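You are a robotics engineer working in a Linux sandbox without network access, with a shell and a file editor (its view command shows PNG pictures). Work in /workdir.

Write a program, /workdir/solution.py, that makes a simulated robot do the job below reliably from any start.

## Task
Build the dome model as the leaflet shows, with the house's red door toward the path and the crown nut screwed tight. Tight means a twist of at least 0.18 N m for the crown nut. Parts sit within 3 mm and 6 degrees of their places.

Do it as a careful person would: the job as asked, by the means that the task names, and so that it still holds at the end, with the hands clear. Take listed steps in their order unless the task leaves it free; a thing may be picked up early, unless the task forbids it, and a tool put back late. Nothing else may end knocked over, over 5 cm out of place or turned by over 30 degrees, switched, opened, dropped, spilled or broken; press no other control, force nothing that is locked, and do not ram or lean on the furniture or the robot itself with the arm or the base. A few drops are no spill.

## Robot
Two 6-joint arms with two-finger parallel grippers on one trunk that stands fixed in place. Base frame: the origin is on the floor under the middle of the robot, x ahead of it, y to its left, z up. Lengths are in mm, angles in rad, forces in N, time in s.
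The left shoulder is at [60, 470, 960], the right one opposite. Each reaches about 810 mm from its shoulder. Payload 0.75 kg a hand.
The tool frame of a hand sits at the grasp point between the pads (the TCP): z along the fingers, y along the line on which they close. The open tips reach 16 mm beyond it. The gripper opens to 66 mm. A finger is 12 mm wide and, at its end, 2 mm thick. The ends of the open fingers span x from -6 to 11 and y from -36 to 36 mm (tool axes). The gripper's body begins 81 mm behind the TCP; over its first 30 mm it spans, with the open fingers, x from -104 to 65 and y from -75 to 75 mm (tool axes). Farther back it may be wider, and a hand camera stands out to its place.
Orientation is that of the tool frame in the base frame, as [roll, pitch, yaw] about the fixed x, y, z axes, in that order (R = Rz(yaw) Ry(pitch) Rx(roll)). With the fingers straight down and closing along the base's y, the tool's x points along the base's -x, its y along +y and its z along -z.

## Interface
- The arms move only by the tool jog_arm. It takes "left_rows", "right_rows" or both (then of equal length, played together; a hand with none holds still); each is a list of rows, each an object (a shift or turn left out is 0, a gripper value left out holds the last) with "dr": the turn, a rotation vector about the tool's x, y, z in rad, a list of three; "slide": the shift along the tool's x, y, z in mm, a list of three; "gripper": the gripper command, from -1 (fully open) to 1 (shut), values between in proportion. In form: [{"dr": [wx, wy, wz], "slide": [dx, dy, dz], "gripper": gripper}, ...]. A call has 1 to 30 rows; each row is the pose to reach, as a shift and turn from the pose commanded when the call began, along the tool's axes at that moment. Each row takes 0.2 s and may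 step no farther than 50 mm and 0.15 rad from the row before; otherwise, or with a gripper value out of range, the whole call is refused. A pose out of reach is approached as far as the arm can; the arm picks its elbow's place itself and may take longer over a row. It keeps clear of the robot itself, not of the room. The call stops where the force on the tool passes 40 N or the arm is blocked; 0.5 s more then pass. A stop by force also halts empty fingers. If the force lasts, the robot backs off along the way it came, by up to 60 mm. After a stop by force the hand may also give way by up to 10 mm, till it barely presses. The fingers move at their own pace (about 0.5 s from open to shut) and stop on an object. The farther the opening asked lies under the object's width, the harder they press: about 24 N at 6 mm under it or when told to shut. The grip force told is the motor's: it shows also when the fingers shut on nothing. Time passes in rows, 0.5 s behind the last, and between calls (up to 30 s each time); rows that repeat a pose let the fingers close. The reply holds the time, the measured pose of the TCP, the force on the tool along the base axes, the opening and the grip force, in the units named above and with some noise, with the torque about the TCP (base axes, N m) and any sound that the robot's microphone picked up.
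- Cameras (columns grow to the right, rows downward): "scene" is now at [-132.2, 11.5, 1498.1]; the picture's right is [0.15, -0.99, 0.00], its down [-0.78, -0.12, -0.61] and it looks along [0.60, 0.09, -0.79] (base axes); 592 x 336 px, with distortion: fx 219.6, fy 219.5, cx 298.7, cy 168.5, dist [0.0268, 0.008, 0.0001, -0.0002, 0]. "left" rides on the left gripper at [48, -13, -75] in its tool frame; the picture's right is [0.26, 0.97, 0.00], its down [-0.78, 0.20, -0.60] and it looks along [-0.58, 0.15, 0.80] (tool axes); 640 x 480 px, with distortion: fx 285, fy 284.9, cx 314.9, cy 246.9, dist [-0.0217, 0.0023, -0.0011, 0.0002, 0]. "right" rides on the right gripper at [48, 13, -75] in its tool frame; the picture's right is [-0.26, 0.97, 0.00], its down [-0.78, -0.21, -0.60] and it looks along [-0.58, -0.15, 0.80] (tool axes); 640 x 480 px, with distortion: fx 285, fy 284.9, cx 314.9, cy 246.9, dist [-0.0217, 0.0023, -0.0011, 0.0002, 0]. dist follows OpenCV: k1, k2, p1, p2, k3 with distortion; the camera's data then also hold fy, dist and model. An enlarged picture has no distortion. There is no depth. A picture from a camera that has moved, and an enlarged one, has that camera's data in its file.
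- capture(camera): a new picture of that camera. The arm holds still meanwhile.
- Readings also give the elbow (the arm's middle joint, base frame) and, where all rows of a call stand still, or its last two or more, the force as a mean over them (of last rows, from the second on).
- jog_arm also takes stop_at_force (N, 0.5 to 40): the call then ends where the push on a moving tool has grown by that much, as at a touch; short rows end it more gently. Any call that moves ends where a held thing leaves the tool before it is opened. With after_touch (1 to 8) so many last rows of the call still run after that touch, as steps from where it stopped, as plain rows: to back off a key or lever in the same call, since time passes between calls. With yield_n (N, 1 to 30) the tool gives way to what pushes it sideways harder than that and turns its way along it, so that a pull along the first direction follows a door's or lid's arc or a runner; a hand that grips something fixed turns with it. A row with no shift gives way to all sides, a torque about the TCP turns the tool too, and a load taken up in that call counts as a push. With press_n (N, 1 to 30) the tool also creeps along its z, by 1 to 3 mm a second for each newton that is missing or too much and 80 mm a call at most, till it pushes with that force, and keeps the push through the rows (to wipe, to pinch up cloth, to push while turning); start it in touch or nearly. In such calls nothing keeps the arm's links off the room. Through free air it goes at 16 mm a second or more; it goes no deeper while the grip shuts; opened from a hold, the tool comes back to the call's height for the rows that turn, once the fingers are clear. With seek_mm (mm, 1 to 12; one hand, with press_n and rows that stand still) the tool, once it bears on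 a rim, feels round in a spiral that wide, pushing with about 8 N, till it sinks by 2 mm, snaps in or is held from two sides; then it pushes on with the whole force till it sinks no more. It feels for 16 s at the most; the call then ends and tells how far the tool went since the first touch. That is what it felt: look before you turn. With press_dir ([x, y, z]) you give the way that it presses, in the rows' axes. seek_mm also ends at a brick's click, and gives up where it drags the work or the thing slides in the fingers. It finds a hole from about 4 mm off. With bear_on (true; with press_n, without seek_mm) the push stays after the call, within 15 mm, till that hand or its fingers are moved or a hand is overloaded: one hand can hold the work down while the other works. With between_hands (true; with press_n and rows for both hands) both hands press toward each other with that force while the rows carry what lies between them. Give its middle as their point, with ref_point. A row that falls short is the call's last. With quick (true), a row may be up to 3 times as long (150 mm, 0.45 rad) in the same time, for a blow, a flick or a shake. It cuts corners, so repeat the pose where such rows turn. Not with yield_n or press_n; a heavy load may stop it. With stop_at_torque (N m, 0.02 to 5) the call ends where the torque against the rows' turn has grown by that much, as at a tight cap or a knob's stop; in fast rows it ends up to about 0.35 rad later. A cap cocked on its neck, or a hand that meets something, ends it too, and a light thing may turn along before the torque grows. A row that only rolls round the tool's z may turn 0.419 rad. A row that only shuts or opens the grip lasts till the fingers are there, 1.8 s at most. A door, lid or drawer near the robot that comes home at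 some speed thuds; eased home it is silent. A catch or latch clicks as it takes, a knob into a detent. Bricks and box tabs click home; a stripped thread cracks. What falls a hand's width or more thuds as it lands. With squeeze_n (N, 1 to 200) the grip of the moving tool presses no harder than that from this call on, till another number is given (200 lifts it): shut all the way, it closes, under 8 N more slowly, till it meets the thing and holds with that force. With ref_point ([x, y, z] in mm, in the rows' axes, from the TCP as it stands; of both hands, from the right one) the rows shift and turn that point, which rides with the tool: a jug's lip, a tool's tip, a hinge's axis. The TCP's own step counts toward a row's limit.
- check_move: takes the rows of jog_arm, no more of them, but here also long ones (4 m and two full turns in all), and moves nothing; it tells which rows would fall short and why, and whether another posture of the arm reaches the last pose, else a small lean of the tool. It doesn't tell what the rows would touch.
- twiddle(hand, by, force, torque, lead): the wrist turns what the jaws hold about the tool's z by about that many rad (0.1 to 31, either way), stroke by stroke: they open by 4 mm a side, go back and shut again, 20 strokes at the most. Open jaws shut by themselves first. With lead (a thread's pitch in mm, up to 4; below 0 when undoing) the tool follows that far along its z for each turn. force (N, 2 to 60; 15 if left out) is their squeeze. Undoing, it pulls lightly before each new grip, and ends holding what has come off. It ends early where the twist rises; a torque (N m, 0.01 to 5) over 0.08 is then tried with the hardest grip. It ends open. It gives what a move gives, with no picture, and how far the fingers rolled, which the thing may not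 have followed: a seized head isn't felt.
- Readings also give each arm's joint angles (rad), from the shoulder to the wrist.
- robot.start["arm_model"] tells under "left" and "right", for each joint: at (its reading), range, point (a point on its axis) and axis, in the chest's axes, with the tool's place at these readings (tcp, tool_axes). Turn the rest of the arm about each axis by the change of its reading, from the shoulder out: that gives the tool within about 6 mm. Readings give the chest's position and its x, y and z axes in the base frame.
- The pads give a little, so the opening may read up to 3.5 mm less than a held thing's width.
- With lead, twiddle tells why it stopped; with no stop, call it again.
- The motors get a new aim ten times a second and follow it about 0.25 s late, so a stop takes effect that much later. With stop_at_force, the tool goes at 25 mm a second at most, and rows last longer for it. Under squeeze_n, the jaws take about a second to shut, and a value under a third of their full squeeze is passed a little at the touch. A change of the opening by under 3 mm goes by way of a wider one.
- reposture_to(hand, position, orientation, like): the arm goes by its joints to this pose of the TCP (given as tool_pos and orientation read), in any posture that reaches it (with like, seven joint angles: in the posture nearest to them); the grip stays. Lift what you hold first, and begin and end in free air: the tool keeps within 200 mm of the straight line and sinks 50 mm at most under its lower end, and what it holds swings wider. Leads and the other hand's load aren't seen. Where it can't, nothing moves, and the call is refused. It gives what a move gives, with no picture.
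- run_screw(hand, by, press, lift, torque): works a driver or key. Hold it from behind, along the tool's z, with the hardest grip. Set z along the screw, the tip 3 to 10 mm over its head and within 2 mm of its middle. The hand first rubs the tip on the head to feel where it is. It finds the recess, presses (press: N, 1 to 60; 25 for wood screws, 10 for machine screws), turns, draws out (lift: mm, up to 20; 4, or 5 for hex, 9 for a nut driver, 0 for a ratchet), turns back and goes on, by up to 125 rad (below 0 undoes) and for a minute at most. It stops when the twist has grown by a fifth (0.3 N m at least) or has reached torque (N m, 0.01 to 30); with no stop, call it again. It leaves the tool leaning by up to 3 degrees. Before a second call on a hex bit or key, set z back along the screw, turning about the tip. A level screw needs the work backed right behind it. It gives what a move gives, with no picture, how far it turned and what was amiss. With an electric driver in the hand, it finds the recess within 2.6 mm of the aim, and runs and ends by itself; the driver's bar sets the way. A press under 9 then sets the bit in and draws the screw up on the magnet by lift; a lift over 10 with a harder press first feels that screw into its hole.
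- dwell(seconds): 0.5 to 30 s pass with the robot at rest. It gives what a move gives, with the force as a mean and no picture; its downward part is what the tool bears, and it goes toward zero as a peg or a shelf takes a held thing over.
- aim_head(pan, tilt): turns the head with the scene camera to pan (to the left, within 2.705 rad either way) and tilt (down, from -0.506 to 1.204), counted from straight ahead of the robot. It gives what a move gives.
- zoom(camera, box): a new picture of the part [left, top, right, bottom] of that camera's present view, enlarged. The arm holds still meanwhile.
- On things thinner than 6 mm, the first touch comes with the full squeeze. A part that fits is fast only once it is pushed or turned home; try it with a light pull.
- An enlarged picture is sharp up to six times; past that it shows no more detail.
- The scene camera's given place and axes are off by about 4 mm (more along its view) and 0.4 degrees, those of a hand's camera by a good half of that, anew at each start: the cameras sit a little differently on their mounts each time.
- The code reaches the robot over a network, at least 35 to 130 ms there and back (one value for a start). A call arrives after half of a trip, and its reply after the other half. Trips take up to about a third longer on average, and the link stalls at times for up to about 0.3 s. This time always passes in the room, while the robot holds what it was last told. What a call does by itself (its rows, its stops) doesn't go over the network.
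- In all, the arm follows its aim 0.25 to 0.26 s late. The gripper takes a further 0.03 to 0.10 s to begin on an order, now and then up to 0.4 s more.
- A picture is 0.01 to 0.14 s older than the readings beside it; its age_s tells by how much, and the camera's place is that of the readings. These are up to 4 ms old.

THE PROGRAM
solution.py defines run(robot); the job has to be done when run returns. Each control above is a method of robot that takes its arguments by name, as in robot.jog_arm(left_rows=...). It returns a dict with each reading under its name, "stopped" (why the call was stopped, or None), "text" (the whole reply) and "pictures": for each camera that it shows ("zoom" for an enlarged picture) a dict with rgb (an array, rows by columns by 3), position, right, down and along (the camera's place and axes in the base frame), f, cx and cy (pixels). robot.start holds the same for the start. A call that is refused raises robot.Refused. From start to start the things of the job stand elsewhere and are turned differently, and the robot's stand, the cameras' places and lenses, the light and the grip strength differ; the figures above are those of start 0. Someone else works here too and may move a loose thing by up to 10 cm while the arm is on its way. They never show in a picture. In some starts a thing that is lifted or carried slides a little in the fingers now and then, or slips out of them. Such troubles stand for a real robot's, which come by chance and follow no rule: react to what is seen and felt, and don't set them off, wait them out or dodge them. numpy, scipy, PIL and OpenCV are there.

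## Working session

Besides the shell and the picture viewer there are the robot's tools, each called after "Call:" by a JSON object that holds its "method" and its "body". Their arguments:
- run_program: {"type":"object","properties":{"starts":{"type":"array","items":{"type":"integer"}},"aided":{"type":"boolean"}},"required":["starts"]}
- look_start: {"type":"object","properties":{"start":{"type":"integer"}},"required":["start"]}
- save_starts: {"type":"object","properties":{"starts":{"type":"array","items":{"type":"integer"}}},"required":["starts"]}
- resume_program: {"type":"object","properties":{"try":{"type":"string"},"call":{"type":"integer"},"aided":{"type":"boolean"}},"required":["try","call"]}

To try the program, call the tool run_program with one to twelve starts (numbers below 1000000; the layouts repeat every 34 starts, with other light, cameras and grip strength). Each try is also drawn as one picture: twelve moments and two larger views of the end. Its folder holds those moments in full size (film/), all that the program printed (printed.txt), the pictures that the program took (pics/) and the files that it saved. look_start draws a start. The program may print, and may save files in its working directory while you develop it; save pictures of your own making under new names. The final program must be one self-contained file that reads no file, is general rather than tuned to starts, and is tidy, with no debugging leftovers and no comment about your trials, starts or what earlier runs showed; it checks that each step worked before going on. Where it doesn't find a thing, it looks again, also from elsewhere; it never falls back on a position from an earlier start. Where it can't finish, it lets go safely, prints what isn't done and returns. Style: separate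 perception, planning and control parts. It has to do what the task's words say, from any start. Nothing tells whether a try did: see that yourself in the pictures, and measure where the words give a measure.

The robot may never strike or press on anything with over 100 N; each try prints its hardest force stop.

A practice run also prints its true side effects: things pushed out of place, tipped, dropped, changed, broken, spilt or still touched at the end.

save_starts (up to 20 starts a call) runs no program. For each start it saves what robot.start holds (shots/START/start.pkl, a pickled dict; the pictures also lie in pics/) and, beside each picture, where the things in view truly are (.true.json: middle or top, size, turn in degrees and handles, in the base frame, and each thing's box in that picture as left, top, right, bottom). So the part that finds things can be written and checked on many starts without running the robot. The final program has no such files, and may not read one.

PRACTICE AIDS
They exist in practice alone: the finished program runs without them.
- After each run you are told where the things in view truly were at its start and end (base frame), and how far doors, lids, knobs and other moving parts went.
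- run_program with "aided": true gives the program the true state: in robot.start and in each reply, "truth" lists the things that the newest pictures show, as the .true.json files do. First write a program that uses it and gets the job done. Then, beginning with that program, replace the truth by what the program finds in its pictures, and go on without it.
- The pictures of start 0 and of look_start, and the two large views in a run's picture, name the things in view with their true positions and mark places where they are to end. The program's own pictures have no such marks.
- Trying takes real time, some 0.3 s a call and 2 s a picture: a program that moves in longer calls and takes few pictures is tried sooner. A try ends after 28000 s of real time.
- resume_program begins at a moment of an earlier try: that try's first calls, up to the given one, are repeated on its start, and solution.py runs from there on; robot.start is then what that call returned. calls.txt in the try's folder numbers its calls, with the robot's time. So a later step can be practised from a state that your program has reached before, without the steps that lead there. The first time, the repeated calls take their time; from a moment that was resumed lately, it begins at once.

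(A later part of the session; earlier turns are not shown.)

```bash
cd /workdir && cat src/a_math.py src/b_mesh.py src/c_shapes.py src/d_arm.py
```

```text
"""Builds the dome model: house, roof, trees, mast, ribs, hoop and crown nut.

The file has four parts: geometry (frames, shapes, the arm), perception (fitting
the shapes to pictures), planning (grasps and paths) and control (moves and the job).
Lengths are in mm, angles in rad, poses are 4 x 4 matrices in the robot's base frame.
"""
import functools
import itertools
import re

import cv2
import numpy as np
from scipy.spatial import ConvexHull, cKDTree
from scipy.spatial.transform import Rotation

cv2.setNumThreads(1)

# =============================================================================
# Geometry: frames
# =============================================================================

DEG = np.pi / 180
UP = np.array([0.0, 0.0, 1.0])


def norm(v):
    return float(np.linalg.norm(v))


def unit(v):
    v = np.asarray(v, float)
    return v / (np.linalg.norm(v, axis=-1, keepdims=True) + 1e-12)


def wrap(angle, period=2 * np.pi):
    return (angle + period / 2) % period - period / 2


def skew(v):
    return np.array([[0.0, -v[2], v[1]], [v[2], 0.0, -v[0]], [-v[1], v[0], 0.0]])


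def rot(w):
    """Rotation matrix of a rotation vector."""
    angle = norm(w)
    if angle < 1e-12:
        return np.eye(3)
    k = skew(np.asarray(w, float) / angle)
    return np.eye(3) + np.sin(angle) * k + (1 - np.cos(angle)) * (k @ k)


def rotvec(R):
    """Rotation vector of a rotation matrix."""
    w = 0.5 * np.array([R[2, 1] - R[1, 2], R[0, 2] - R[2, 0], R[1, 0] - R[0, 1]])
    sine, cosine = norm(w), 0.5 * (R[0, 0] + R[1, 1] + R[2, 2] - 1)
    if cosine < -0.99:
        return Rotation.from_matrix(R[:3, :3]).as_rotvec()
    return w if sine < 1e-9 else w * np.arctan2(sine, cosine) / sine


def rot_y(a):
    c, s = np.cos(a), np.sin(a)
    return np.array([[c, 0.0, s], [0.0, 1.0, 0.0], [-s, 0.0, c]])


def rot_z(a):
    c, s = np.cos(a), np.sin(a)
    return np.array([[c, -s, 0.0], [s, c, 0.0], [0.0, 0.0, 1.0]])


def pose(p=(0, 0, 0), R=None):
    T = np.eye(4)
    T[:3, 3] = p
    if R is not None:
        T[:3, :3] = R
    return T


def inv(T):
    return pose(-T[:3, :3].T @ T[:3, 3], T[:3, :3].T)


def apply(T, points):
    return np.asarray(points, float) @ T[:3, :3].T + T[:3, 3]


def from_twist(d):
    """Pose of a shift d[:3] and a turn d[3:]."""
    return pose(d[:3], rot(d[3:]))


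def to_twist(T):
    return np.concatenate([T[:3, 3], rotvec(T)])


def adjoint(T):
    """Takes a twist in the frame T to the same twist in the frame that T is given in."""
    A = np.zeros((6, 6))
    A[:3, :3] = A[3:, 3:] = T[:3, :3]
    A[:3, 3:] = skew(T[:3, 3]) @ T[:3, :3]
    return A


def shifted(T, shift):
    """The pose T, moved along the base axes."""
    return pose(T[:3, 3] + shift, T[:3, :3])


def yaw_of(T):
    return np.arctan2(T[1, 0] - T[0, 1], T[0, 0] + T[1, 1])


def lean_of(T):
    """Angle between the z axis of T and the vertical."""
    return np.arccos(np.clip(T[2, 2], -1, 1))


def heading(angle):
    return np.array([np.cos(angle), np.sin(angle), 0.0])


def turn_between(a, b):
    """The shortest rotation that takes direction a to direction b."""
    axis = np.cross(a, b)
    return rot(unit(axis) * np.arctan2(norm(axis), np.dot(a, b)))


# =============================================================================
# Geometry: shapes
# =============================================================================

# Rough colour of each material where it faces up, with the table as grey (150, 150, 150).
COLOURS = {
    "table": (150, 150, 150), "turf": (88, 112, 66), "wood": (215, 165, 105),
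    "orange": (225, 122, 58), "bark": (98, 74, 58), "steel": (142, 142, 142),
    "sand": (225, 205, 155), "leaf": (72, 145, 68), "yellow": (225, 180, 60),
    "red": (178, 68, 60), "glass": (75, 72, 64), "tile": (135, 82, 58),
    "pink": (230, 95, 135), "brass": (210, 155, 50), "plate": (62, 62, 64),
    "hole": (25, 22, 20), "robot": (38, 38, 38), "finger": (38, 38, 38),
}
MATERIALS = list(COLOURS)
PALETTE = np.array([COLOURS[m] for m in MATERIALS], float)


class Mesh:
    """Convex flat faces, counter-clockwise from outside, each of one material."""

    def __init__(self):
        self.points, self.faces, self.materials = [], [], []

    def loft(self, rings, material, bottom=False, top=False):
        """Joins rings of points by quads; material is a name, or one name for each band."""
        start, n = len(self.points), len(rings[0])
        names = [material] * (len(rings) - 1) if isinstance(material, str) else material
        for ring in rings:
            self.points.extend(np.asarray(ring, float))
        for i, name in enumerate(names):
            a, b = start + i * n, start + (i + 1) * n
            for j in range(n):
                k = (j + 1) % n
                self.add_face([a + j, a + k, b + k, b + j], name)
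        if bottom:
            self.add_face(range(start + n - 1, start - 1, -1), names[0])
        if top:
            last = start + (len(rings) - 1) * n
            self.add_face(range(last, last + n), top if isinstance(top, str) else names[-1])
        return self

    def box(self, low, high, material):
        size, at = np.subtract(high, low), np.add(high, low) / 2
        return self.loft([rectangle(size[0], size[1], z, at) for z in (low[2], high[2])], material, True, True)

    def lathe(self, profile, material, n=24, at=(0, 0), bottom=False, top=False):
        """Turns a list of (radius, height) about the vertical."""
        return self.loft([circle(r, z, n, at) for r, z in profile], material, bottom, top)

    def socket(self, outline, wall, floor, top, material, T=np.eye(4), chamfer=1.5):
        """A wall round a hole with a chamfer; outline(margin, height) gives the hole grown by a margin."""
        rings = outline(wall, floor), outline(wall, top), outline(chamfer, top), outline(0, top - chamfer), outline(0, floor)
        return self.loft([apply(T, ring) for ring in rings], material)

    def patch(self, corners, material):
        start = len(self.points)
        self.points.extend(np.asarray(corners, float))
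        self.add_face(range(start, start + len(corners)), material)
        return self

    def add_face(self, corners, material):
        self.faces.append(np.array(list(corners)))
        self.materials.append(MATERIALS.index(material))

    def done(self):
        """Works out the normals and the edges."""
        self.points, self.materials = np.array(self.points), np.array(self.materials)
        self.normals = unit([np.cross(self.points[f], self.points[np.roll(f, -1)]).sum(0) for f in self.faces])
        self.centres = np.array([self.points[f].mean(0) for f in self.faces])
        owners = {}
        for i, face in enumerate(self.faces):
            for a, b in zip(face, np.roll(face, -1)):
                owners.setdefault((min(a, b), max(a, b)), []).append(i)
        self.edges = np.array(list(owners))
        self.edge_faces = np.array([(f[0], f[-1]) for f in owners.values()])
        f, g = self.edge_faces.T
        self.sharp = ((f == g) | (self.materials[f] != self.materials[g])
                      | ((self.normals[f] * self.normals[g]).sum(1) < np.cos(32 * DEG)))
        return self


def surface_points(mesh, spacing):
    """Points all over the faces of a mesh, about so far apart."""
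    points = [mesh.points]
    for a, b in mesh.points[mesh.edges[mesh.sharp]]:
        points.append(np.linspace(a, b, int(norm(b - a) / spacing * 1.5) + 2))
    for face in mesh.faces:
        corners = mesh.points[face]
        for b, c in zip(corners[1:], corners[2:]):
            n = int(max(norm(b - corners[0]), norm(c - corners[0]), norm(c - b)) / spacing) + 1
            i, j = np.triu_indices(n + 1)
            points.append(corners[0] + np.outer(i / n, b - corners[0]) + np.outer(1 - j / n, c - corners[0]))
    return thinned(np.concatenate(points), spacing)


def thinned(points, spacing):
    """The first of the points in each cell of a grid."""
    cells = np.floor(points / spacing + 0.37) @ (1.0, 1e4, 1e8)
    return points[np.unique(cells, return_index=True)[1]]


def circle(radius, z, n=24, at=(0, 0), phase=0.0):
    a = phase + np.arange(n) * 2 * np.pi / n
    return np.c_[at[0] + radius * np.cos(a), at[1] + radius * np.sin(a), np.full(n, z)]


def hexagon(across_flats, z, at=(0, 0)):
    """A hexagon with corners on the x axis."""
    return circle(across_flats / np.sqrt(3), z, 6, at)


def rectangle(length, width, z, at=(0, 0)):
    x, y = length / 2, width / 2
    return np.array([[x, -y, z], [x, y, z], [-x, y, z], [-x, -y, z]]) + [at[0], at[1], 0]



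def round_hole(radius):
    return lambda margin, z: circle(radius + margin, z, 20)


def hex_hole(across_flats):
    return lambda margin, z: hexagon(across_flats + 2 * margin, z)


def square_hole(length, width):
    return lambda margin, z: rectangle(length + 2 * margin, width + 2 * margin, z)
# The model's measures. Heights of the base count from the table, those of a part from its underside.
TURF, BASE_RADIUS, PLATE = 18.0, 145.0, 9.0
FRAME_AT, TREE_AT = (-62.0, 0.0), ((33.0, 56.0), (33.0, -56.0))
RIB_RADIUS, RIB_INNER, RIB_OUTER, RIB_CENTRE = 118.0, 111.0, 125.0, 13.5
RIB_TURNS = np.arange(30, 360, 60) * DEG
RACK_PITCH = 37.0
RACK_PLATES = (((-24.8, -117), (112.2, 150.7)), ((-138.7, -107.5), (-89.9, 111.1)))


def base_mesh():
    """The round base; its path points along -x."""
    mesh = Mesh().lathe([(BASE_RADIUS, 0), (BASE_RADIUS, TURF), (140, TURF)], "wood", 72, top="turf")
    mesh.socket(hex_hole(16.8), 4, TURF, 42, "orange")
    for turn in RIB_TURNS:
        mesh.socket(square_hole(14.8, 6.8), 4, TURF, 32, "orange", pose(RIB_RADIUS * heading(turn), rot_z(turn)))
    for at in TREE_AT:
        mesh.socket(round_hole(4.4), 3.6, TURF, 30.5, "bark", pose((*at, 0)))
    mesh.socket(square_hole(34.8, 46.8), 3, TURF, 23.5, "steel", pose((*FRAME_AT, 0)))
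    z = TURF + 0.3
    return mesh.patch([[-82.5, 7.6, z], [-139, 14, z], [-139, -14, z], [-82.5, -7.6, z]], "sand").done()


def rack_mesh():
    """The rack, with the holder strip before it. The ribs stand along its y axis, their tops toward +x."""
    mesh = Mesh()
    for low, high in RACK_PLATES:
        mesh.box((*low, 0), (*high, PLATE), "plate")
    mesh.box((91.3, -107.2, 119.5), (103.3, 107.2, 129.6), "wood")
    for y in (-102.5, 102.5):
        mesh.box((91.3, y - 4.3, PLATE), (103.3, y + 4.3, 119.5), "wood")
    for k in range(6):
        mesh.socket(square_hole(15.5, 7.5), 4, PLATE, 20.5, "steel", pose((0, (k - 2.5) * RACK_PITCH, 0)))
    for y in (82.1, 22.1):
        mesh.socket(round_hole(4.8), 4, PLATE, 20.5, "steel", pose((-114.3, y, 0)))
    return mesh.socket(hex_hole(18), 4, PLATE, 25, "steel", pose((-114.3, -55.2, 0))).done()


def house_mesh():
    """The house; its door is on the side that faces -y."""
    outline = square_hole(38.8, 26.8)
    rings = [outline(3.6, 0), outline(3.6, 32), outline(1.5, 32), outline(0, 30.5), outline(0, 25)]
    mesh = Mesh().loft(rings, "yellow", True, True)
    for x0, x1, z0, z1, material in ((-5.5, 5.5, 7, 25.5, "red"), (10.3, 18.4, 16.2, 24.3, "glass"),
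                                     (-18.4, -10.3, 16.2, 24.3, "glass")):
        mesh.patch([[x0, -17.3, z0], [x1, -17.3, z0], [x1, -17.3, z1], [x0, -17.3, z1]], material)
    return mesh.done()


def roof_mesh():
    def gable(x):
        return [[x, -20, 6.5], [x, 20, 6.5], [x, 20, 11], [x, 1, 26], [x, -1, 26], [x, -20, 11]]
    mesh = Mesh().loft([gable(-25), gable(25)], "tile", True, True)
    return mesh.loft([rectangle(38, 26, 0), rectangle(38, 26, 6.5)], "tile", True).done()


def tree_mesh():
    profile = [(4, 0), (4, 26), (9, 26), (13, 32.5), (13, 46.5), (9.3, 55.3), (3, 61)]
    return Mesh().lathe(profile, ["bark"] + ["leaf"] * 5, 20, bottom=True, top=True).done()


def mast_mesh():
    """The mast; the wedges between the slots of its hub stand over the corners of its foot."""
    def wedge(gap, z):
        half = 30 * DEG - np.arcsin(gap / 26.7)
        return np.array([[2 * gap, 0, z]] + [26.7 * heading(a) + z * UP for a in np.linspace(-half, half, 4)])
    mesh = Mesh().loft([hexagon(13, 0), hexagon(16, 3), hexagon(16, 27.5)], "orange", True, True)
    mesh.lathe([(6.9, 27.5), (6.9, 118)], "wood", 20)
    mesh.lathe([(27, 118), (27, 122)], "orange", 36, bottom=True, top=True)
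    mesh.lathe([(9.5, 122), (9.5, 135)], "orange", 20, top=True)
    mesh.lathe([(3, 135), (3, 149.5), (2, 151)], "steel", 12, top=True)
    for k in range(6):
        T = pose(R=rot_z(k * 60 * DEG))
        mesh.loft([apply(T, wedge(*at)) for at in ((3.3, 122), (3.3, 131), (5.1, 135.5))], "orange", top=True)
    return mesh.done()


def rib_point(radius, angle):
    """A point in the plane of a rib, whose origin is under its foot and whose x points away from the mast."""
    return np.array([radius * np.cos(angle) - RIB_RADIUS, 0.0, RIB_CENTRE + radius * np.sin(angle)])


def rib_mesh():
    knob, ledge = 24.3 * DEG, 34.3 * DEG
    cuts = [(np.array([-7.0, 0, 0]), np.array([7.0, 0, 0]))]
    cuts += [(rib_point(RIB_INNER, a), rib_point(RIB_OUTER, a)) for a in np.linspace(0, knob, 6)]
    cuts.append((rib_point(RIB_INNER, (knob + ledge) / 2), np.array([-3.0, 0, rib_point(RIB_OUTER, ledge)[2]])))
    cuts += [(rib_point(RIB_INNER, a), rib_point(RIB_OUTER, b))
             for a, b in np.linspace((ledge, ledge), np.arccos([10.5 / RIB_INNER, 10.5 / RIB_OUTER]), 11)]
    half = np.array([0, 3.0, 0])
    return Mesh().loft([[o - half, o + half, i + half, i - half] for i, o in cuts], "wood", True, True).done()


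def hoop_mesh():
    return Mesh().lathe([(104.7, 0), (112, 0), (112, 12), (104.7, 12), (104.7, 0)], "pink", 72).done()


def nut_mesh():
    profile = [(3.3, 0), (19, 0), (19, 4), (12.9, 4), (12.9, 16), (3.3, 16), (3.3, 0)]
    return Mesh().lathe(profile, ["brass"] * 5 + ["hole"], 30).done()


class Shape:
    """A kind of thing. It looks the same after 1 / symmetry of a turn about z (0: after any turn)."""

    def __init__(self, name, mesh, material, symmetry):
        self.name, self.mesh, self.material, self.symmetry = name, mesh, material, symmetry
        self.cloud = surface_points(mesh, 4.0)
        self.centre = (mesh.points.min(0) + mesh.points.max(0)) / 2
        self.radius = float(np.linalg.norm(mesh.points - self.centre, axis=1).max())


BASE = Shape("base", base_mesh(), "turf", 1)
RACK = Shape("rack", rack_mesh(), "plate", 1)
HOUSE = Shape("house", house_mesh(), "yellow", 1)
ROOF = Shape("roof", roof_mesh(), "tile", 2)
TREE = Shape("tree", tree_mesh(), "leaf", 0)
MAST = Shape("mast", mast_mesh(), "orange", 6)
RIB = Shape("rib", rib_mesh(), "wood", 1)
HOOP = Shape("hoop", hoop_mesh(), "pink", 0)
NUT = Shape("nut", nut_mesh(), "brass", 0)


def finger_mesh(sign):
    """One finger in the tool's frame, with its inner tip at y = 0."""
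    cuts = ((-78, -15, 22, 8, 26), (-60, -15, 22, 8, 26), (-59, -27, 27, 8, 25.7), (-50, -26.4, 29, 7.2, 25.7),
            (-39, -22.3, 22, 6, 25.7), (-33.8, -20.3, 18.4, 5.5, 23.4), (15.6, -1.85, 8.75, 0.23, 1.08))
    rings = [np.array([[x1, y0, z], [x1, y1, z], [x0, y1, z], [x0, y0, z]], float) for z, x0, x1, y0, y1 in cuts]
    rings = [ring[::sign] * (1, sign, 1) for ring in rings]
    return Mesh().loft(rings, ["robot"] * 5 + ["finger"], True, True).done()


FINGERS = {sign: finger_mesh(sign) for sign in (1, -1)}
PAD = np.array([3.0, 0.0, 9.0])

# Boxes round the rest of a hand, in the tool's frame: rails, bracket, rear camera, wrist.
HAND_BOXES = (((-24, -75, -112), (22, 75, -77)), ((-66, -22, -135), (28, 22, -88)),
              ((-107, -25, -140), (-60, 25, -88)), ((-30, -32, -215), (30, 32, -108)))


def camera_box(side):
    y = -13 if side == "left" else 13
    return (20, y - 13, -92), (63, y + 13, -61)


def boxes_mesh(boxes):
    mesh = Mesh()
    for low, high in boxes:
        mesh.box(low, high, "robot")
    return mesh.done()


HAND_MESH = boxes_mesh(HAND_BOXES)
CAMERA_MESH = {side: boxes_mesh([camera_box(side)]) for side in ("left", "right")}
LINK_MESH = boxes_mesh([((-28, -34, -20), (28, 34, 320))])
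# =============================================================================
# Geometry: the arm
# =============================================================================

SIDES = ("left", "right")
OTHER = {"left": "right", "right": "left"}
SHOULDER = {"left": np.array([60.0, 470.0, 960.0]), "right": np.array([60.0, -470.0, 960.0])}
UPPER_ARM, FOREARM, HAND = np.array([59.55, 0.0, 300.0]), 300.0, 199.7

# The joints are kept in this box: inside their ranges, clear of a straight elbow or wrist.
JOINT_LOW = np.array([-2.0, -1.6, 0.5, -2.9, 0.17, -2.95])
JOINT_HIGH = np.array([2.0, 1.17, 2.8, 2.9, 2.1, 2.95])


def arm_frames(side, q):
    """The axes of the joints, a point on each, and the pose of the tool."""
    shoulder = SHOULDER[side]
    turned = rot_z(q[0])
    upper = turned @ rot_y(q[1])
    fore = upper @ rot_y(q[2])
    rolled = fore @ rot_z(q[3])
    hand = rolled @ rot_y(q[4]) @ rot_z(q[5])
    elbow = shoulder + upper @ UPPER_ARM
    wrist = elbow + fore[:, 2] * FOREARM
    axes = np.array([UP, turned[:, 1], turned[:, 1], fore[:, 2], rolled[:, 1], hand[:, 2]])
    return axes, np.array([shoulder, shoulder, elbow, wrist, wrist, wrist]), pose(wrist + hand[:, 2] * HAND, hand)


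def tool_pose(side, q):
    return arm_frames(side, q)[2]


def link_poses(side, q):
    """Poses of the upper arm and the forearm, with z along them."""
    axes, points, _ = arm_frames(side, q)
    return [pose(a, np.c_[np.cross(axes[1], unit(b - a)), axes[1], unit(b - a)])
            for a, b in ((points[1], points[2]), (points[2], points[3]))]


def solve_joints(side, T):
    """Joint angles for one tool pose or a stack of them; the elbow is straight where it is too far."""
    R = T[..., :3, :3]
    x, y, z = np.moveaxis(T[..., :3, 3] - R[..., 2] * HAND - SHOULDER[side], -1, 0)
    length, slant = norm(UPPER_ARM), np.arctan2(UPPER_ARM[0], UPPER_ARM[2])
    bend = np.arccos(np.clip((x * x + y * y + z * z - length ** 2 - FOREARM ** 2) / (2 * length * FOREARM), -1, 1))
    turn = np.arctan2(y, x)
    rise = np.arctan2(np.hypot(x, y), z) - np.arctan2(FOREARM * np.sin(bend), length + FOREARM * np.cos(bend))
    c, s, cp, sp = np.cos(turn), np.sin(turn), np.cos(rise + bend), np.sin(rise + bend)
    fore = np.stack([c * cp, s * cp, -sp, -s, c, 0 * c, c * sp, s * sp, cp], -1).reshape(R.shape)
    M = fore @ R
    return np.stack([turn, rise - slant, bend + slant, np.arctan2(M[..., 1, 2], M[..., 0, 2]),
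                     np.arccos(np.clip(M[..., 2, 2], -1, 1)), np.arctan2(M[..., 2, 1], -M[..., 2, 0])], -1)


def joint_room(q):
    """How far the joints are from the nearest side of their box; below zero if outside."""
    return np.minimum(q - JOINT_LOW, JOINT_HIGH - q).min(-1)


def arm_jacobian(side, q):
    """Twist of the tool, in its own frame, for each joint."""
    axes, points, T = arm_frames(side, q)
    return np.c_[np.cross(axes, T[:3, 3] - points) @ T[:3, :3], axes @ T[:3, :3]].T


def arm_load(side, q):
    """Torque of the arm's weight about each joint, in N m."""
    axes, points, T = arm_frames(side, q)
    masses = ((0.8, 0.35 * points[1] + 0.65 * points[2], 2), (0.7, (points[2] + points[3]) / 2, 3),
              (0.75, apply(T, (-15, 0, -105)), 6))
    load = np.zeros(6)
    for mass, centre, joints in masses:
        lever = centre - points[:joints]
        load[:joints] += 9.81e-3 * mass * (axes[:joints, 1] * lever[:, 0] - axes[:joints, 0] * lever[:, 1])
    return load
```

```bash
cd /workdir && cat src/e_view.py src/f_belief.py
```

```text
# =============================================================================
# Perception: pictures, drawing shapes into them and finding their edges
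# =============================================================================

NEAR = 12.0


class Picture:
    """A picture without distortion, with the camera's pose as the robot tells it."""

    def __init__(self, data):
        rgb = np.ascontiguousarray(data["rgb"], np.uint8)
        self.f, self.centre = float(data["f"]), np.array([data["cx"], data["cy"]], float)
        self.size = np.array(rgb.shape[1::-1])
        if "dist" in data:
            given = np.array([[self.f, 0, data["cx"]], [0, data.get("fy", self.f), data["cy"]], [0, 0, 1.0]])
            ideal = given.copy()
            ideal[1, 1] = self.f
            maps = cv2.initUndistortRectifyMap(given, np.array(data["dist"], float), None, ideal,
                                               tuple(self.size), cv2.CV_32FC1)
            rgb = cv2.remap(rgb, *maps, cv2.INTER_CUBIC, borderMode=cv2.BORDER_REPLICATE)
        self.rgb = rgb
        self.smooth = cv2.GaussianBlur(rgb.astype(np.float32), (0, 0), 0.7)
        u, _, vt = np.linalg.svd(np.array([data["right"], data["down"], data["along"]], float).T)
        self.told = pose(data["position"], u @ vt)
        self.gain = np.ones(3)

    def project(self, points):
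        """Pixels of points that are given in the camera's frame."""
        return self.f * points[..., :2] / np.maximum(points[..., 2:], 1e-3) + self.centre

    def rays(self, pixels):
        xy = (np.asarray(pixels, float) - self.centre) / self.f
        return np.concatenate([xy, np.ones(xy.shape[:-1] + (1,))], -1)

    def colours(self, pixels):
        """White-balanced colours at a two-dimensional array of pixels."""
        pixels = pixels.astype(np.float32)
        return cv2.remap(self.smooth, pixels[..., 0], pixels[..., 1], cv2.INTER_LINEAR,
                         borderMode=cv2.BORDER_REPLICATE) * self.gain

    def inside(self, pixels, margin=0):
        return np.all((pixels >= margin) & (pixels <= self.size - 1 - margin), axis=-1)


def clip_near(corners):
    """The part of a polygon that lies before the camera."""
    kept = []
    for a, b in zip(corners, np.roll(corners, -1, 0)):
        if a[2] >= NEAR:
            kept.append(a)
        if (a[2] >= NEAR) != (b[2] >= NEAR):
            kept.append(a + (b - a) * (NEAR - a[2]) / (b[2] - a[2]))
    return np.array(kept)


class Drawing:
    """What a picture should show: nearness (1 / depth), item, material and colour of each pixel."""

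    def __init__(self, picture, camera, items):
        self.picture = picture
        w, h = picture.size
        self.nearness = np.zeros((h, w), np.float32)
        self.face = np.zeros((h, w), np.int32)
        self.u = ((np.arange(w) - picture.centre[0]) / picture.f).astype(np.float32)
        self.v = ((np.arange(h) - picture.centre[1]) / picture.f).astype(np.float32)[:, None]
        item, material, rise = [[-1]], [[0]], [[1.0]]
        first = 1
        for i, (mesh, T) in enumerate(items):
            self.draw(mesh, inv(camera) @ T, first)
            first += len(mesh.faces)
            item.append(np.full(len(mesh.faces), i))
            material.append(mesh.materials)
            rise.append(mesh.normals @ T[2, :3])
        self.item, self.material, self.rise = map(np.concatenate, (item, material, rise))
        self.colour = PALETTE[self.material] * (0.58 + np.where(self.rise > 0, 0.42, 0.15) * self.rise)[:, None]

    def draw(self, mesh, T, first):
        picture = self.picture
        points = apply(T, mesh.points)
        if points[:, 2].max() < NEAR:
            return
        pixels = picture.project(points)
        normals = mesh.normals @ T[:3, :3].T
        offsets = (normals * apply(T, mesh.centres)).sum(1)
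        behind = points[:, 2] < NEAR
        clipped = behind.any()
        w, h = picture.size
        for i in np.flatnonzero(offsets < -1e-3):
            face = mesh.faces[i]
            corners = pixels[face]
            if clipped and behind[face].any():
                if behind[face].all():
                    continue
                corners = picture.project(clip_near(points[face]))
            (x0, y0), (x1, y1) = corners.min(0), corners.max(0)
            x0, y0, x1, y1 = max(int(x0), 0), max(int(y0), 0), min(int(x1) + 2, w), min(int(y1) + 2, h)
            if x0 >= x1 or y0 >= y1:
                continue
            mask = np.zeros((y1 - y0, x1 - x0), np.uint8)
            cv2.fillConvexPoly(mask, np.round((corners - (x0, y0)) * 8).astype(np.int32), 1, cv2.LINE_8, 3)
            a, b, c = (normals[i] / offsets[i]).astype(np.float32)
            nearness = np.minimum(a * self.u[x0:x1] + (b * self.v[y0:y1] + c),
                                  np.float32(1 / max(points[face, 2].min(), NEAR)))
            window = self.nearness[y0:y1, x0:x1]
            shown = mask.view(bool) & (nearness > window)
            window[shown] = nearness[shown]
            self.face[y0:y1, x0:x1][shown] = first + i

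    def index(self, pixels):
        pixels = np.clip(np.round(pixels).astype(int), 0, self.picture.size - 1)
        return pixels[..., 1], pixels[..., 0]


class Edges:
    """Points on the edges of one mesh that a picture should show, with the colours on both sides.

    An edge is plain where two materials meet, so that it shows in any light.
    """

    def __init__(self, drawing, mesh, T, spacing=5.0, most=400):
        picture = self.picture = drawing.picture
        points = apply(T, mesh.points)
        front = ((mesh.normals @ T[:3, :3].T) * apply(T, mesh.centres)).sum(1) < 0
        f, g = front[mesh.edge_faces.T]
        ends = mesh.edges[((f != g) | (mesh.sharp & f)) & (points[mesh.edges, 2].min(1) > NEAR)]
        a, b = picture.project(points[ends[:, 0]]), picture.project(points[ends[:, 1]])
        length = np.minimum(np.linalg.norm(b - a, axis=1), 1500) + 1e-6
        along = np.concatenate([[0], np.cumsum(length)])
        at = np.arange(spacing / 2, along[-1], spacing)
        which = np.searchsorted(along, at) - 1
        share = ((at - along[which]) / length[which])[:, None]
        where = points[ends[which, 0]] * (1 - share) + points[ends[which, 1]] * share
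        normal = unit(b - a)[which][:, ::-1] * (1, -1)
        pixel = picture.project(where)
        left, right = (drawing.index(pixel + side * normal) for side in (-2.0, 2.0))
        nearest = np.maximum(drawing.nearness[left], drawing.nearness[right])
        farthest = np.minimum(drawing.nearness[left], drawing.nearness[right])
        depth = where[:, 2]
        slack = 1.0 + 3.0 * depth / picture.f
        faces = np.c_[drawing.face[left], drawing.face[right]]
        keep = (picture.inside(pixel, 3) & (faces[:, 0] != faces[:, 1])
                & (nearest * (depth - 3 * slack) < 1) & (farthest * (depth - slack) < 1))
        for side in (-6.0, -2.0, 2.0, 6.0):
            beside = drawing.index(pixel + side * normal)
            material = drawing.material[drawing.face[beside]]
            keep &= material != MATERIALS.index("robot")
            if MATERIALS.index("finger") not in mesh.materials:
                keep &= (material != MATERIALS.index("finger")) | (drawing.nearness[beside] * (depth - 1) < 1)
        colours = drawing.colour[faces]
        keep &= np.linalg.norm(colours[:, 1] - colours[:, 0], axis=1) > 14
        keep = np.flatnonzero(keep)
        if len(keep) > most:
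            keep = keep[np.linspace(0, len(keep) - 1, most).astype(int)]
        self.ends, self.share = ends[which[keep]], share[keep]
        self.points = apply(inv(T), where[keep])
        self.pixel, self.normal, self.expected = pixel[keep], normal[keep], colours[keep]
        self.plain = np.ptp(drawing.material[faces[keep]], axis=1) > 0

    def __len__(self):
        return len(self.pixel)

    def strength(self, before, after, chosen=slice(None)):
        """How well a step between two colours matches the expected one, from 0 to 1."""
        step = stretch(after) - stretch(before)
        wanted = stretch(self.expected[chosen, 1]) - stretch(self.expected[chosen, 0])
        size = np.linalg.norm(wanted, axis=1)[:, None]
        along = np.einsum("nkc,nc->nk", step, unit(wanted))
        cosine = np.clip(along / (np.linalg.norm(step, axis=2) + 1e-6), 0, 1)
        return np.tanh(np.maximum(along, 0) / (0.5 * size + 0.1)) * cosine ** 2

    def search(self, reach):
        """Looks across each edge; gives the places of its three best matches and their strengths."""
        offsets = np.arange(-reach - 2, reach + 3)
        colours = self.picture.colours(self.pixel[:, None] + offsets[:, None] * self.normal[:, None])
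        wanted = self.expected[:, 1] - self.expected[:, 0]
        slope = np.einsum("nkc,nc->nk", colours[:, 2:] - colours[:, :-2], emphasis(wanted))
        strength = self.strength(colours[:, :-4], colours[:, 4:])
        low, mid, high = slope[:, :-2], slope[:, 1:-1], slope[:, 2:]
        strength = strength * ((mid >= low) & (mid > high) & (mid > 0))
        place = offsets[2:-2] + 0.5 * (high - low) / np.maximum(2 * mid - low - high, 1e-6)
        best = np.argsort(-strength, axis=1)[:, :3]
        return np.clip(np.take_along_axis(place, best, 1), -99, 99), np.take_along_axis(strength, best, 1)

    def jacobian(self, T):
        """Offsets along the normals with the mesh at T, and their change with a twist of the mesh."""
        points = apply(T, self.points)
        offset = ((self.picture.project(points) - self.pixel) * self.normal).sum(1)
        z = points[:, 2:]
        pull = np.c_[self.normal, -(self.normal * points[:, :2] / z).sum(1)] * self.picture.f / z
        pull = pull @ T[:3, :3]
        return offset, np.c_[pull, np.cross(self.points, pull)]


def stretch(colours):
    """Colours on a scale where hue counts for more than brightness."""
    logs = np.log(colours + 25.0)
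    return logs - 0.55 * logs.mean(-1, keepdims=True)


def emphasis(steps):
    return unit(steps - 0.6 * steps.mean(-1, keepdims=True))


def settle(offset, places, strengths, sigma):
    """Soft choice among the matches of each edge point: (gap to its match, weight)."""
    gaps = places - offset[:, None]
    weights = strengths ** 2 * np.exp(-0.5 * (gaps / sigma) ** 2)
    total = weights.sum(1)
    return (weights * gaps).sum(1) / (total + 1e-9), total / (total + 0.15)

# =============================================================================
# Perception: what is known about the arms, the cameras and the things
# =============================================================================

def spread(shift, turn):
    """Standard deviations of a twist; each argument is one number or three, the turn in degrees."""
    return np.concatenate([np.broadcast_to(shift, 3), np.broadcast_to(turn, 3) * DEG])


class Frame:
    """A pose that is known in a parent frame, up to a small twist."""

    def __init__(self, parent, local, index):
        self.parent, self.local, self.index = parent, local, index

    @property
    def pose(self):
        return self.local if self.parent is None else self.parent.pose @ self.local

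    def jacobian(self, size):
        """The twist of this frame, in its own axes, for each unknown."""
        J = np.zeros((6, size)) if self.parent is None else adjoint(inv(self.local)) @ self.parent.jacobian(size)
        J[:, self.index] += np.eye(6)
        return J

    def state(self):
        return self.local

    def restore(self, state, step):
        self.local = state @ from_twist(step[self.index])


class Thing(Frame):
    """A frame with a shape."""

    def __init__(self, parent, local, index, shape):
        super().__init__(parent, local, index)
        self.shape, self.mesh = shape, shape.mesh

    @property
    def middle(self):
        return apply(self.pose, self.shape.centre)


class ArmFrame:
    """Where a tool truly is: its joints differ from their readings by an offset, a sag and some play."""

    OFFSET = np.full(6, 0.022)
    SAG = np.array([0, 0.003, 0.004, 0.01, 0.015, 0.01])
    PLAY = np.array([1.3, 1.3, 1.6, 2.5, 2.5, 2.5]) * 1e-3

    def __init__(self, side, index):
        self.side, self.index = side, index
        self.errors = np.zeros((3, 6))
        self.read = self.load = None
        self.width = 66.0

    def error(self, load):
        return self.errors[0] + self.errors[1] * load + self.errors[2]

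    @property
    def joints(self):
        return self.read + self.error(self.load)

    @property
    def pose(self):
        return tool_pose(self.side, self.joints)

    def reading_for(self, joints):
        """What the motors read when the joints truly stand so."""
        return joints - self.error(arm_load(self.side, joints))

    def jacobian(self, size):
        J, A = np.zeros((6, size)), arm_jacobian(self.side, self.joints)
        J[:, self.index] = np.hstack([A, A * self.load, A])
        return J

    def state(self):
        return self.errors

    def restore(self, state, step):
        self.errors = state + step[self.index].reshape(3, 6)


class Belief:
    """A Kalman filter over all frames."""

    def __init__(self, start, scene):
        self.frames, self.things, self.base = [], [], None
        self.P = np.zeros((0, 0))
        self.arms, self.cameras, self.mounts = {}, {}, {}
        for side in SIDES:
            arm = self.arms[side] = ArmFrame(side, self.grow(np.r_[ArmFrame.OFFSET, ArmFrame.SAG, ArmFrame.PLAY]))
            self.frames.append(arm)
            self.mounts[side] = inv(read_pose(start, side)) @ Picture(start["pictures"][side]).told
            self.cameras[side] = self.add(arm, self.mounts[side], spread(3.0, 0.25))
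        self.mounts["scene"] = scene.told
        self.cameras["scene"] = self.add(None, self.mounts["scene"], spread((4, 4, 6), 0.45))
        self.table = self.add(None, np.eye(4), np.zeros(6))
        self.take_readings(start)

    def grow(self, sigmas):
        size = len(self.P)
        self.P = np.pad(self.P, (0, len(sigmas)))
        index = np.arange(size, len(self.P))
        self.P[index, index] = np.square(sigmas)
        return index

    def add(self, parent, local, sigmas, shape=None):
        index = self.grow(sigmas)
        frame = Frame(parent, local, index) if shape is None else Thing(parent, local, index, shape)
        self.frames.append(frame)
        if shape is not None:
            self.things.append(frame)
        return frame

    def put(self, frame, parent, local, sigmas):
        """Forgets what was known of a frame and gives it a new pose."""
        frame.parent, frame.local = parent, local
        self.P[frame.index] = self.P[:, frame.index] = 0
        self.loosen(frame, sigmas)

    def loosen(self, frame, sigmas, at=None):
        """Lets a frame have moved by so much, along the axes of a pose in it."""
        A = np.eye(6) if at is None else adjoint(at)
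        self.P[np.ix_(frame.index, frame.index)] += (A * np.square(sigmas)) @ A.T

    def attach(self, frame, parent):
        """Hands a frame over to another parent, where it is."""
        F = np.eye(len(self.P))
        F[frame.index] = self.relative(frame, parent)
        frame.parent, frame.local = parent, inv(parent.pose) @ frame.pose
        self.P = F @ self.P @ F.T

    def held(self, arm):
        return [thing for thing in self.things if thing.parent is arm]

    def relative(self, frame, other):
        """The twist of a frame against another, in its own axes, for each unknown."""
        size = len(self.P)
        return frame.jacobian(size) - adjoint(inv(frame.pose) @ other.pose) @ other.jacobian(size)

    def covariance(self, frame, other, point=(0, 0, 0)):
        """Covariance, along the base axes, of a point of a frame against another frame."""
        J = frame.pose[:3, :3] @ np.c_[np.eye(3), -skew(point)] @ self.relative(frame, other)
        return J @ self.P @ J.T

    def doubt(self, frame, other, point=(0, 0, 0)):
        """Its standard deviation in the worst direction."""
        return float(np.sqrt(max(np.linalg.eigvalsh(self.covariance(frame, other, point))[-1], 0)))

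    def take_readings(self, reply):
        """Follows the arms to their new readings; the farther they went, the less is known of their play."""
        for side, arm in self.arms.items():
            read = solve_joints(side, read_pose(reply, side))
            if arm.read is not None:
                moved = np.abs(read - arm.read).max()
                kept, play = np.exp(-moved / 0.8 - 0.03 * min(moved / 0.01, 1)), arm.index[12:]
                arm.errors = arm.errors * [[1], [1], [kept]]
                self.P[play] *= kept
                self.P[:, play] *= kept
                self.P[play, play] += (1 - kept ** 2) * ArmFrame.PLAY ** 2
            arm.read, arm.load, arm.width = read, arm_load(side, read), float(reply[side + "_width"])

    def take_camera(self, name, picture):
        """Gives the pose of a picture in its camera's frame; an arm may have crept since its reading."""
        told = self.mounts[name]
        if name in self.arms:
            arm = self.arms[name]
            T = tool_pose(name, arm.read)
            told = T @ told
            arm.read = solve_joints(name, shifted(T, picture.told[:3, 3] - told[:3, 3]))
        return pose(R=told[:3, :3].T @ picture.told[:3, :3])

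    def snapshot(self):
        return [frame.state() for frame in self.frames]

    def restore(self, snapshot, step=None):
        step = np.zeros(len(self.P)) if step is None else step
        for frame, state in zip(self.frames, snapshot):
            frame.restore(state, step)

    def robot_items(self):
        """The meshes of both arms with their poses; a camera's own housing comes under its name."""
        items = []
        for side, arm in self.arms.items():
            T = arm.pose
            items += [(FINGERS[sign], T @ pose((0, sign * arm.width / 2, 0)), None) for sign in (1, -1)]
            items += [(HAND_MESH, T, None), (CAMERA_MESH[side], T, side)]
            items += [(LINK_MESH, link, None) for link in link_poses(side, arm.joints)]
        return items

    def items(self, camera_name):
        """All that a camera may see."""
        return ([(thing.mesh, thing.pose) for thing in self.things]
                + [(mesh, T) for mesh, T, owner in self.robot_items() if owner != camera_name])


def read_pose(reply, side):
    return pose(reply[side + "_tool_pos"], Rotation.from_euler("xyz", reply[side + "_orientation"]).as_matrix())


# =============================================================================
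# Perception: fitting the belief to a picture
# =============================================================================

class Finger:
    """A finger as something to be fitted."""

    def __init__(self, arm, sign):
        self.arm, self.mesh, self.local = arm, FINGERS[sign], pose((0, sign * arm.width / 2, 0))

    @property
    def pose(self):
        return self.arm.pose @ self.local

    def jacobian(self, size):
        return adjoint(inv(self.local)) @ self.arm.jacobian(size)


class Match:
    """The edges of one thing in one picture, and how they move with the unknowns."""

    def __init__(self, fit, drawing, thing):
        self.thing = thing
        self.T = inv(fit.camera_pose) @ thing.pose
        self.edges = Edges(drawing, thing.mesh, self.T)
        self.link = fit.belief.relative(thing, fit.camera)
        self.quality = 0.0
        if len(self.edges):
            self.J = self.edges.jacobian(self.T)[1]
            self.middle = self.edges.points.mean(0)

    def __len__(self):
        return len(self.edges)

    def plain_count(self):
        return int(self.edges.plain.sum())

    def pixel_doubt(self, P):
        """Standard deviation of the edges' offsets in the picture."""
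        variance = np.einsum("ni,ij,nj->n", self.J, self.link @ P @ self.link.T, self.J)
        return float(np.sqrt(max(np.percentile(variance, 85), 0)))

    def shift_link(self):
        """The shift of the thing's middle in the picture, for each unknown."""
        x, y, z = apply(self.T, self.middle)
        lens = self.edges.picture.f / z * np.array([[1, 0, -x / z], [0, 1, -y / z]])
        return lens @ self.T[:3, :3] @ np.c_[np.eye(3), -skew(self.middle)] @ self.link

    def best_shift(self, mean, covariance):
        """Slides the edges over the picture; gives the best shift, its step and how well it matched."""
        edges = self.edges
        reach = np.minimum(3.5 * np.sqrt(np.diag(covariance)) + 2, 160)
        step = max(1.5, reach.max() / 22)
        shifts = np.stack(np.meshgrid(*[np.arange(-r, r + step, step) for r in reach]), -1).reshape(-1, 2)
        penalty = np.einsum("ni,ij,nj->n", shifts, np.linalg.inv(covariance + np.eye(2)), shifts)
        shifts, penalty = shifts[penalty < 13] + mean, penalty[penalty < 13]
        chosen = np.flatnonzero(edges.plain) if self.plain_count() >= 15 else np.arange(len(edges))
        chosen = chosen[::1 + len(chosen) // 110]
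        at, gap = edges.pixel[chosen, None] + shifts, edges.normal[chosen, None] * (0.7 * step + 1.5)
        score = edges.strength(edges.picture.colours(at - gap), edges.picture.colours(at + gap), chosen).mean(0)
        best = np.argmax(score - 0.008 * penalty)
        return shifts[best], step, score[best]

    def information(self, step, sigma):
        """What the edges say about the unknowns after a step; errors that all edges share limit it."""
        gap, weight = settle(self.J @ (self.link @ step), self.places, self.strengths, sigma)
        plain = self.edges.plain
        self.quality = float(weight[plain].mean() if plain.sum() >= 10 else weight.mean())
        weight = weight * np.where(plain, 1, 0.5) / max(sigma, 1.0) ** 2
        H, b = self.J.T @ (self.J * weight[:, None]), self.J.T @ (weight * gap)
        seen = apply(self.T, self.middle)
        ray, distance = self.T[:3, :3].T @ unit(seen), norm(seen)
        shared = np.diag(spread(np.hypot(0.08, 0.2 * distance / self.edges.picture.f), 0.12) ** 2)
        shared[:3, :3] += np.outer(ray, ray) * (distance * (0.001 + 0.25 / (self.edges.pixel.std(0).max() + 1))) ** 2
        A = adjoint(pose(self.middle))
        damp = np.linalg.inv(np.eye(6) + H @ A @ shared @ A.T)
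        return self.link.T @ damp @ H @ self.link, self.link.T @ damp @ b


class Fit:
    """Corrects the belief by one picture. quality tells for each thing in view how well it matched."""

    GOOD = 0.36

    def __init__(self, belief, name, picture):
        self.belief, self.name, self.picture = belief, name, picture
        self.camera, self.turn = belief.cameras[name], belief.take_camera(name, picture)
        self.quality, self.counts = {}, {}

    @property
    def camera_pose(self):
        return self.camera.pose @ self.turn

    def matches(self, things):
        drawing = Drawing(self.picture, self.camera_pose, self.belief.items(self.name))
        found = [Match(self, drawing, thing) for thing in things if self.in_view(thing)]
        return sorted([match for match in found if len(match) >= 14], key=lambda match: -match.plain_count())

    def in_view(self, thing):
        points = apply(inv(self.camera_pose) @ thing.pose, thing.mesh.points)
        pixels = self.picture.project(points[points[:, 2] > NEAR])
        return len(pixels) > 0 and np.all(pixels.max(0) > 0) and np.all(pixels.min(0) < self.picture.size)

    def slide(self, matches):
        """A first, coarse step; gives it with the covariance that is left."""
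        step, P = np.zeros(len(self.belief.P)), self.belief.P
        for match in matches:
            link = match.shift_link()
            covariance = link @ P @ link.T
            if np.trace(covariance) > 5:
                shift, grain, score = match.best_shift(link @ step, covariance)
                if score > 0.25:
                    gain = P @ link.T @ np.linalg.inv(covariance + np.eye(2) * (0.5 * grain + 0.7) ** 2)
                    step, P = step + gain @ (shift - link @ step), P - gain @ link @ P
        return step, P

    def refine(self, matches, step, P):
        """Pulls the edges onto their matches; gives the whole step and the covariance that is left."""
        prior, more = self.belief.P, np.zeros(len(step))
        for match in matches:
            match.reach = int(np.clip(3 * match.pixel_doubt(P) + 2, 4, 24))
            match.places, match.strengths = match.edges.search(match.reach)
        for share in (1, 0.8, 0.6, 0.45, 0.3, 0.15, 0, 0):
            H, b = np.zeros_like(prior), np.zeros(len(step))
            for match in matches:
                more_H, more_b = match.information(more, 0.9 * (match.reach / 1.6) ** share)
                H, b = H + more_H, b + more_b
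            P = np.linalg.solve(np.eye(len(H)) + prior @ H, prior)
            more = P @ (b + H @ (step + more)) - step
        return step + more, (P + P.T) / 2, max(np.abs(m.J @ (m.link @ more)).max() for m in matches)

    def run(self, things, rounds=4):
        belief, before = self.belief, self.belief.snapshot()
        matches = self.matches(things)
        step, P = self.slide(matches)
        stale = step.any()
        for _ in range(rounds):
            if stale:
                belief.restore(before, step)
                matches = self.matches(things)
            if not matches:
                break
            step, P, moved = self.refine(matches, step, P)
            if moved < 3:
                break
            stale = True
        self.quality.update({match.thing: match.quality for match in matches})
        self.counts.update({match.thing: match.plain_count() for match in matches})
        good = [match.thing for match in matches if match.quality > self.GOOD]
        if good and len(good) == len(matches):
            belief.restore(before, step)
            belief.P = P
            return self
        belief.restore(before)
        return self.run(good, rounds) if good else self

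    def saw(self, thing, least=25):
        return self.quality.get(thing, 0) > self.GOOD and self.counts[thing] >= least

    def missed(self, thing, least=25):
        """The thing should have shown, and did not."""
        return self.counts.get(thing, 0) >= least and self.quality[thing] <= self.GOOD
```

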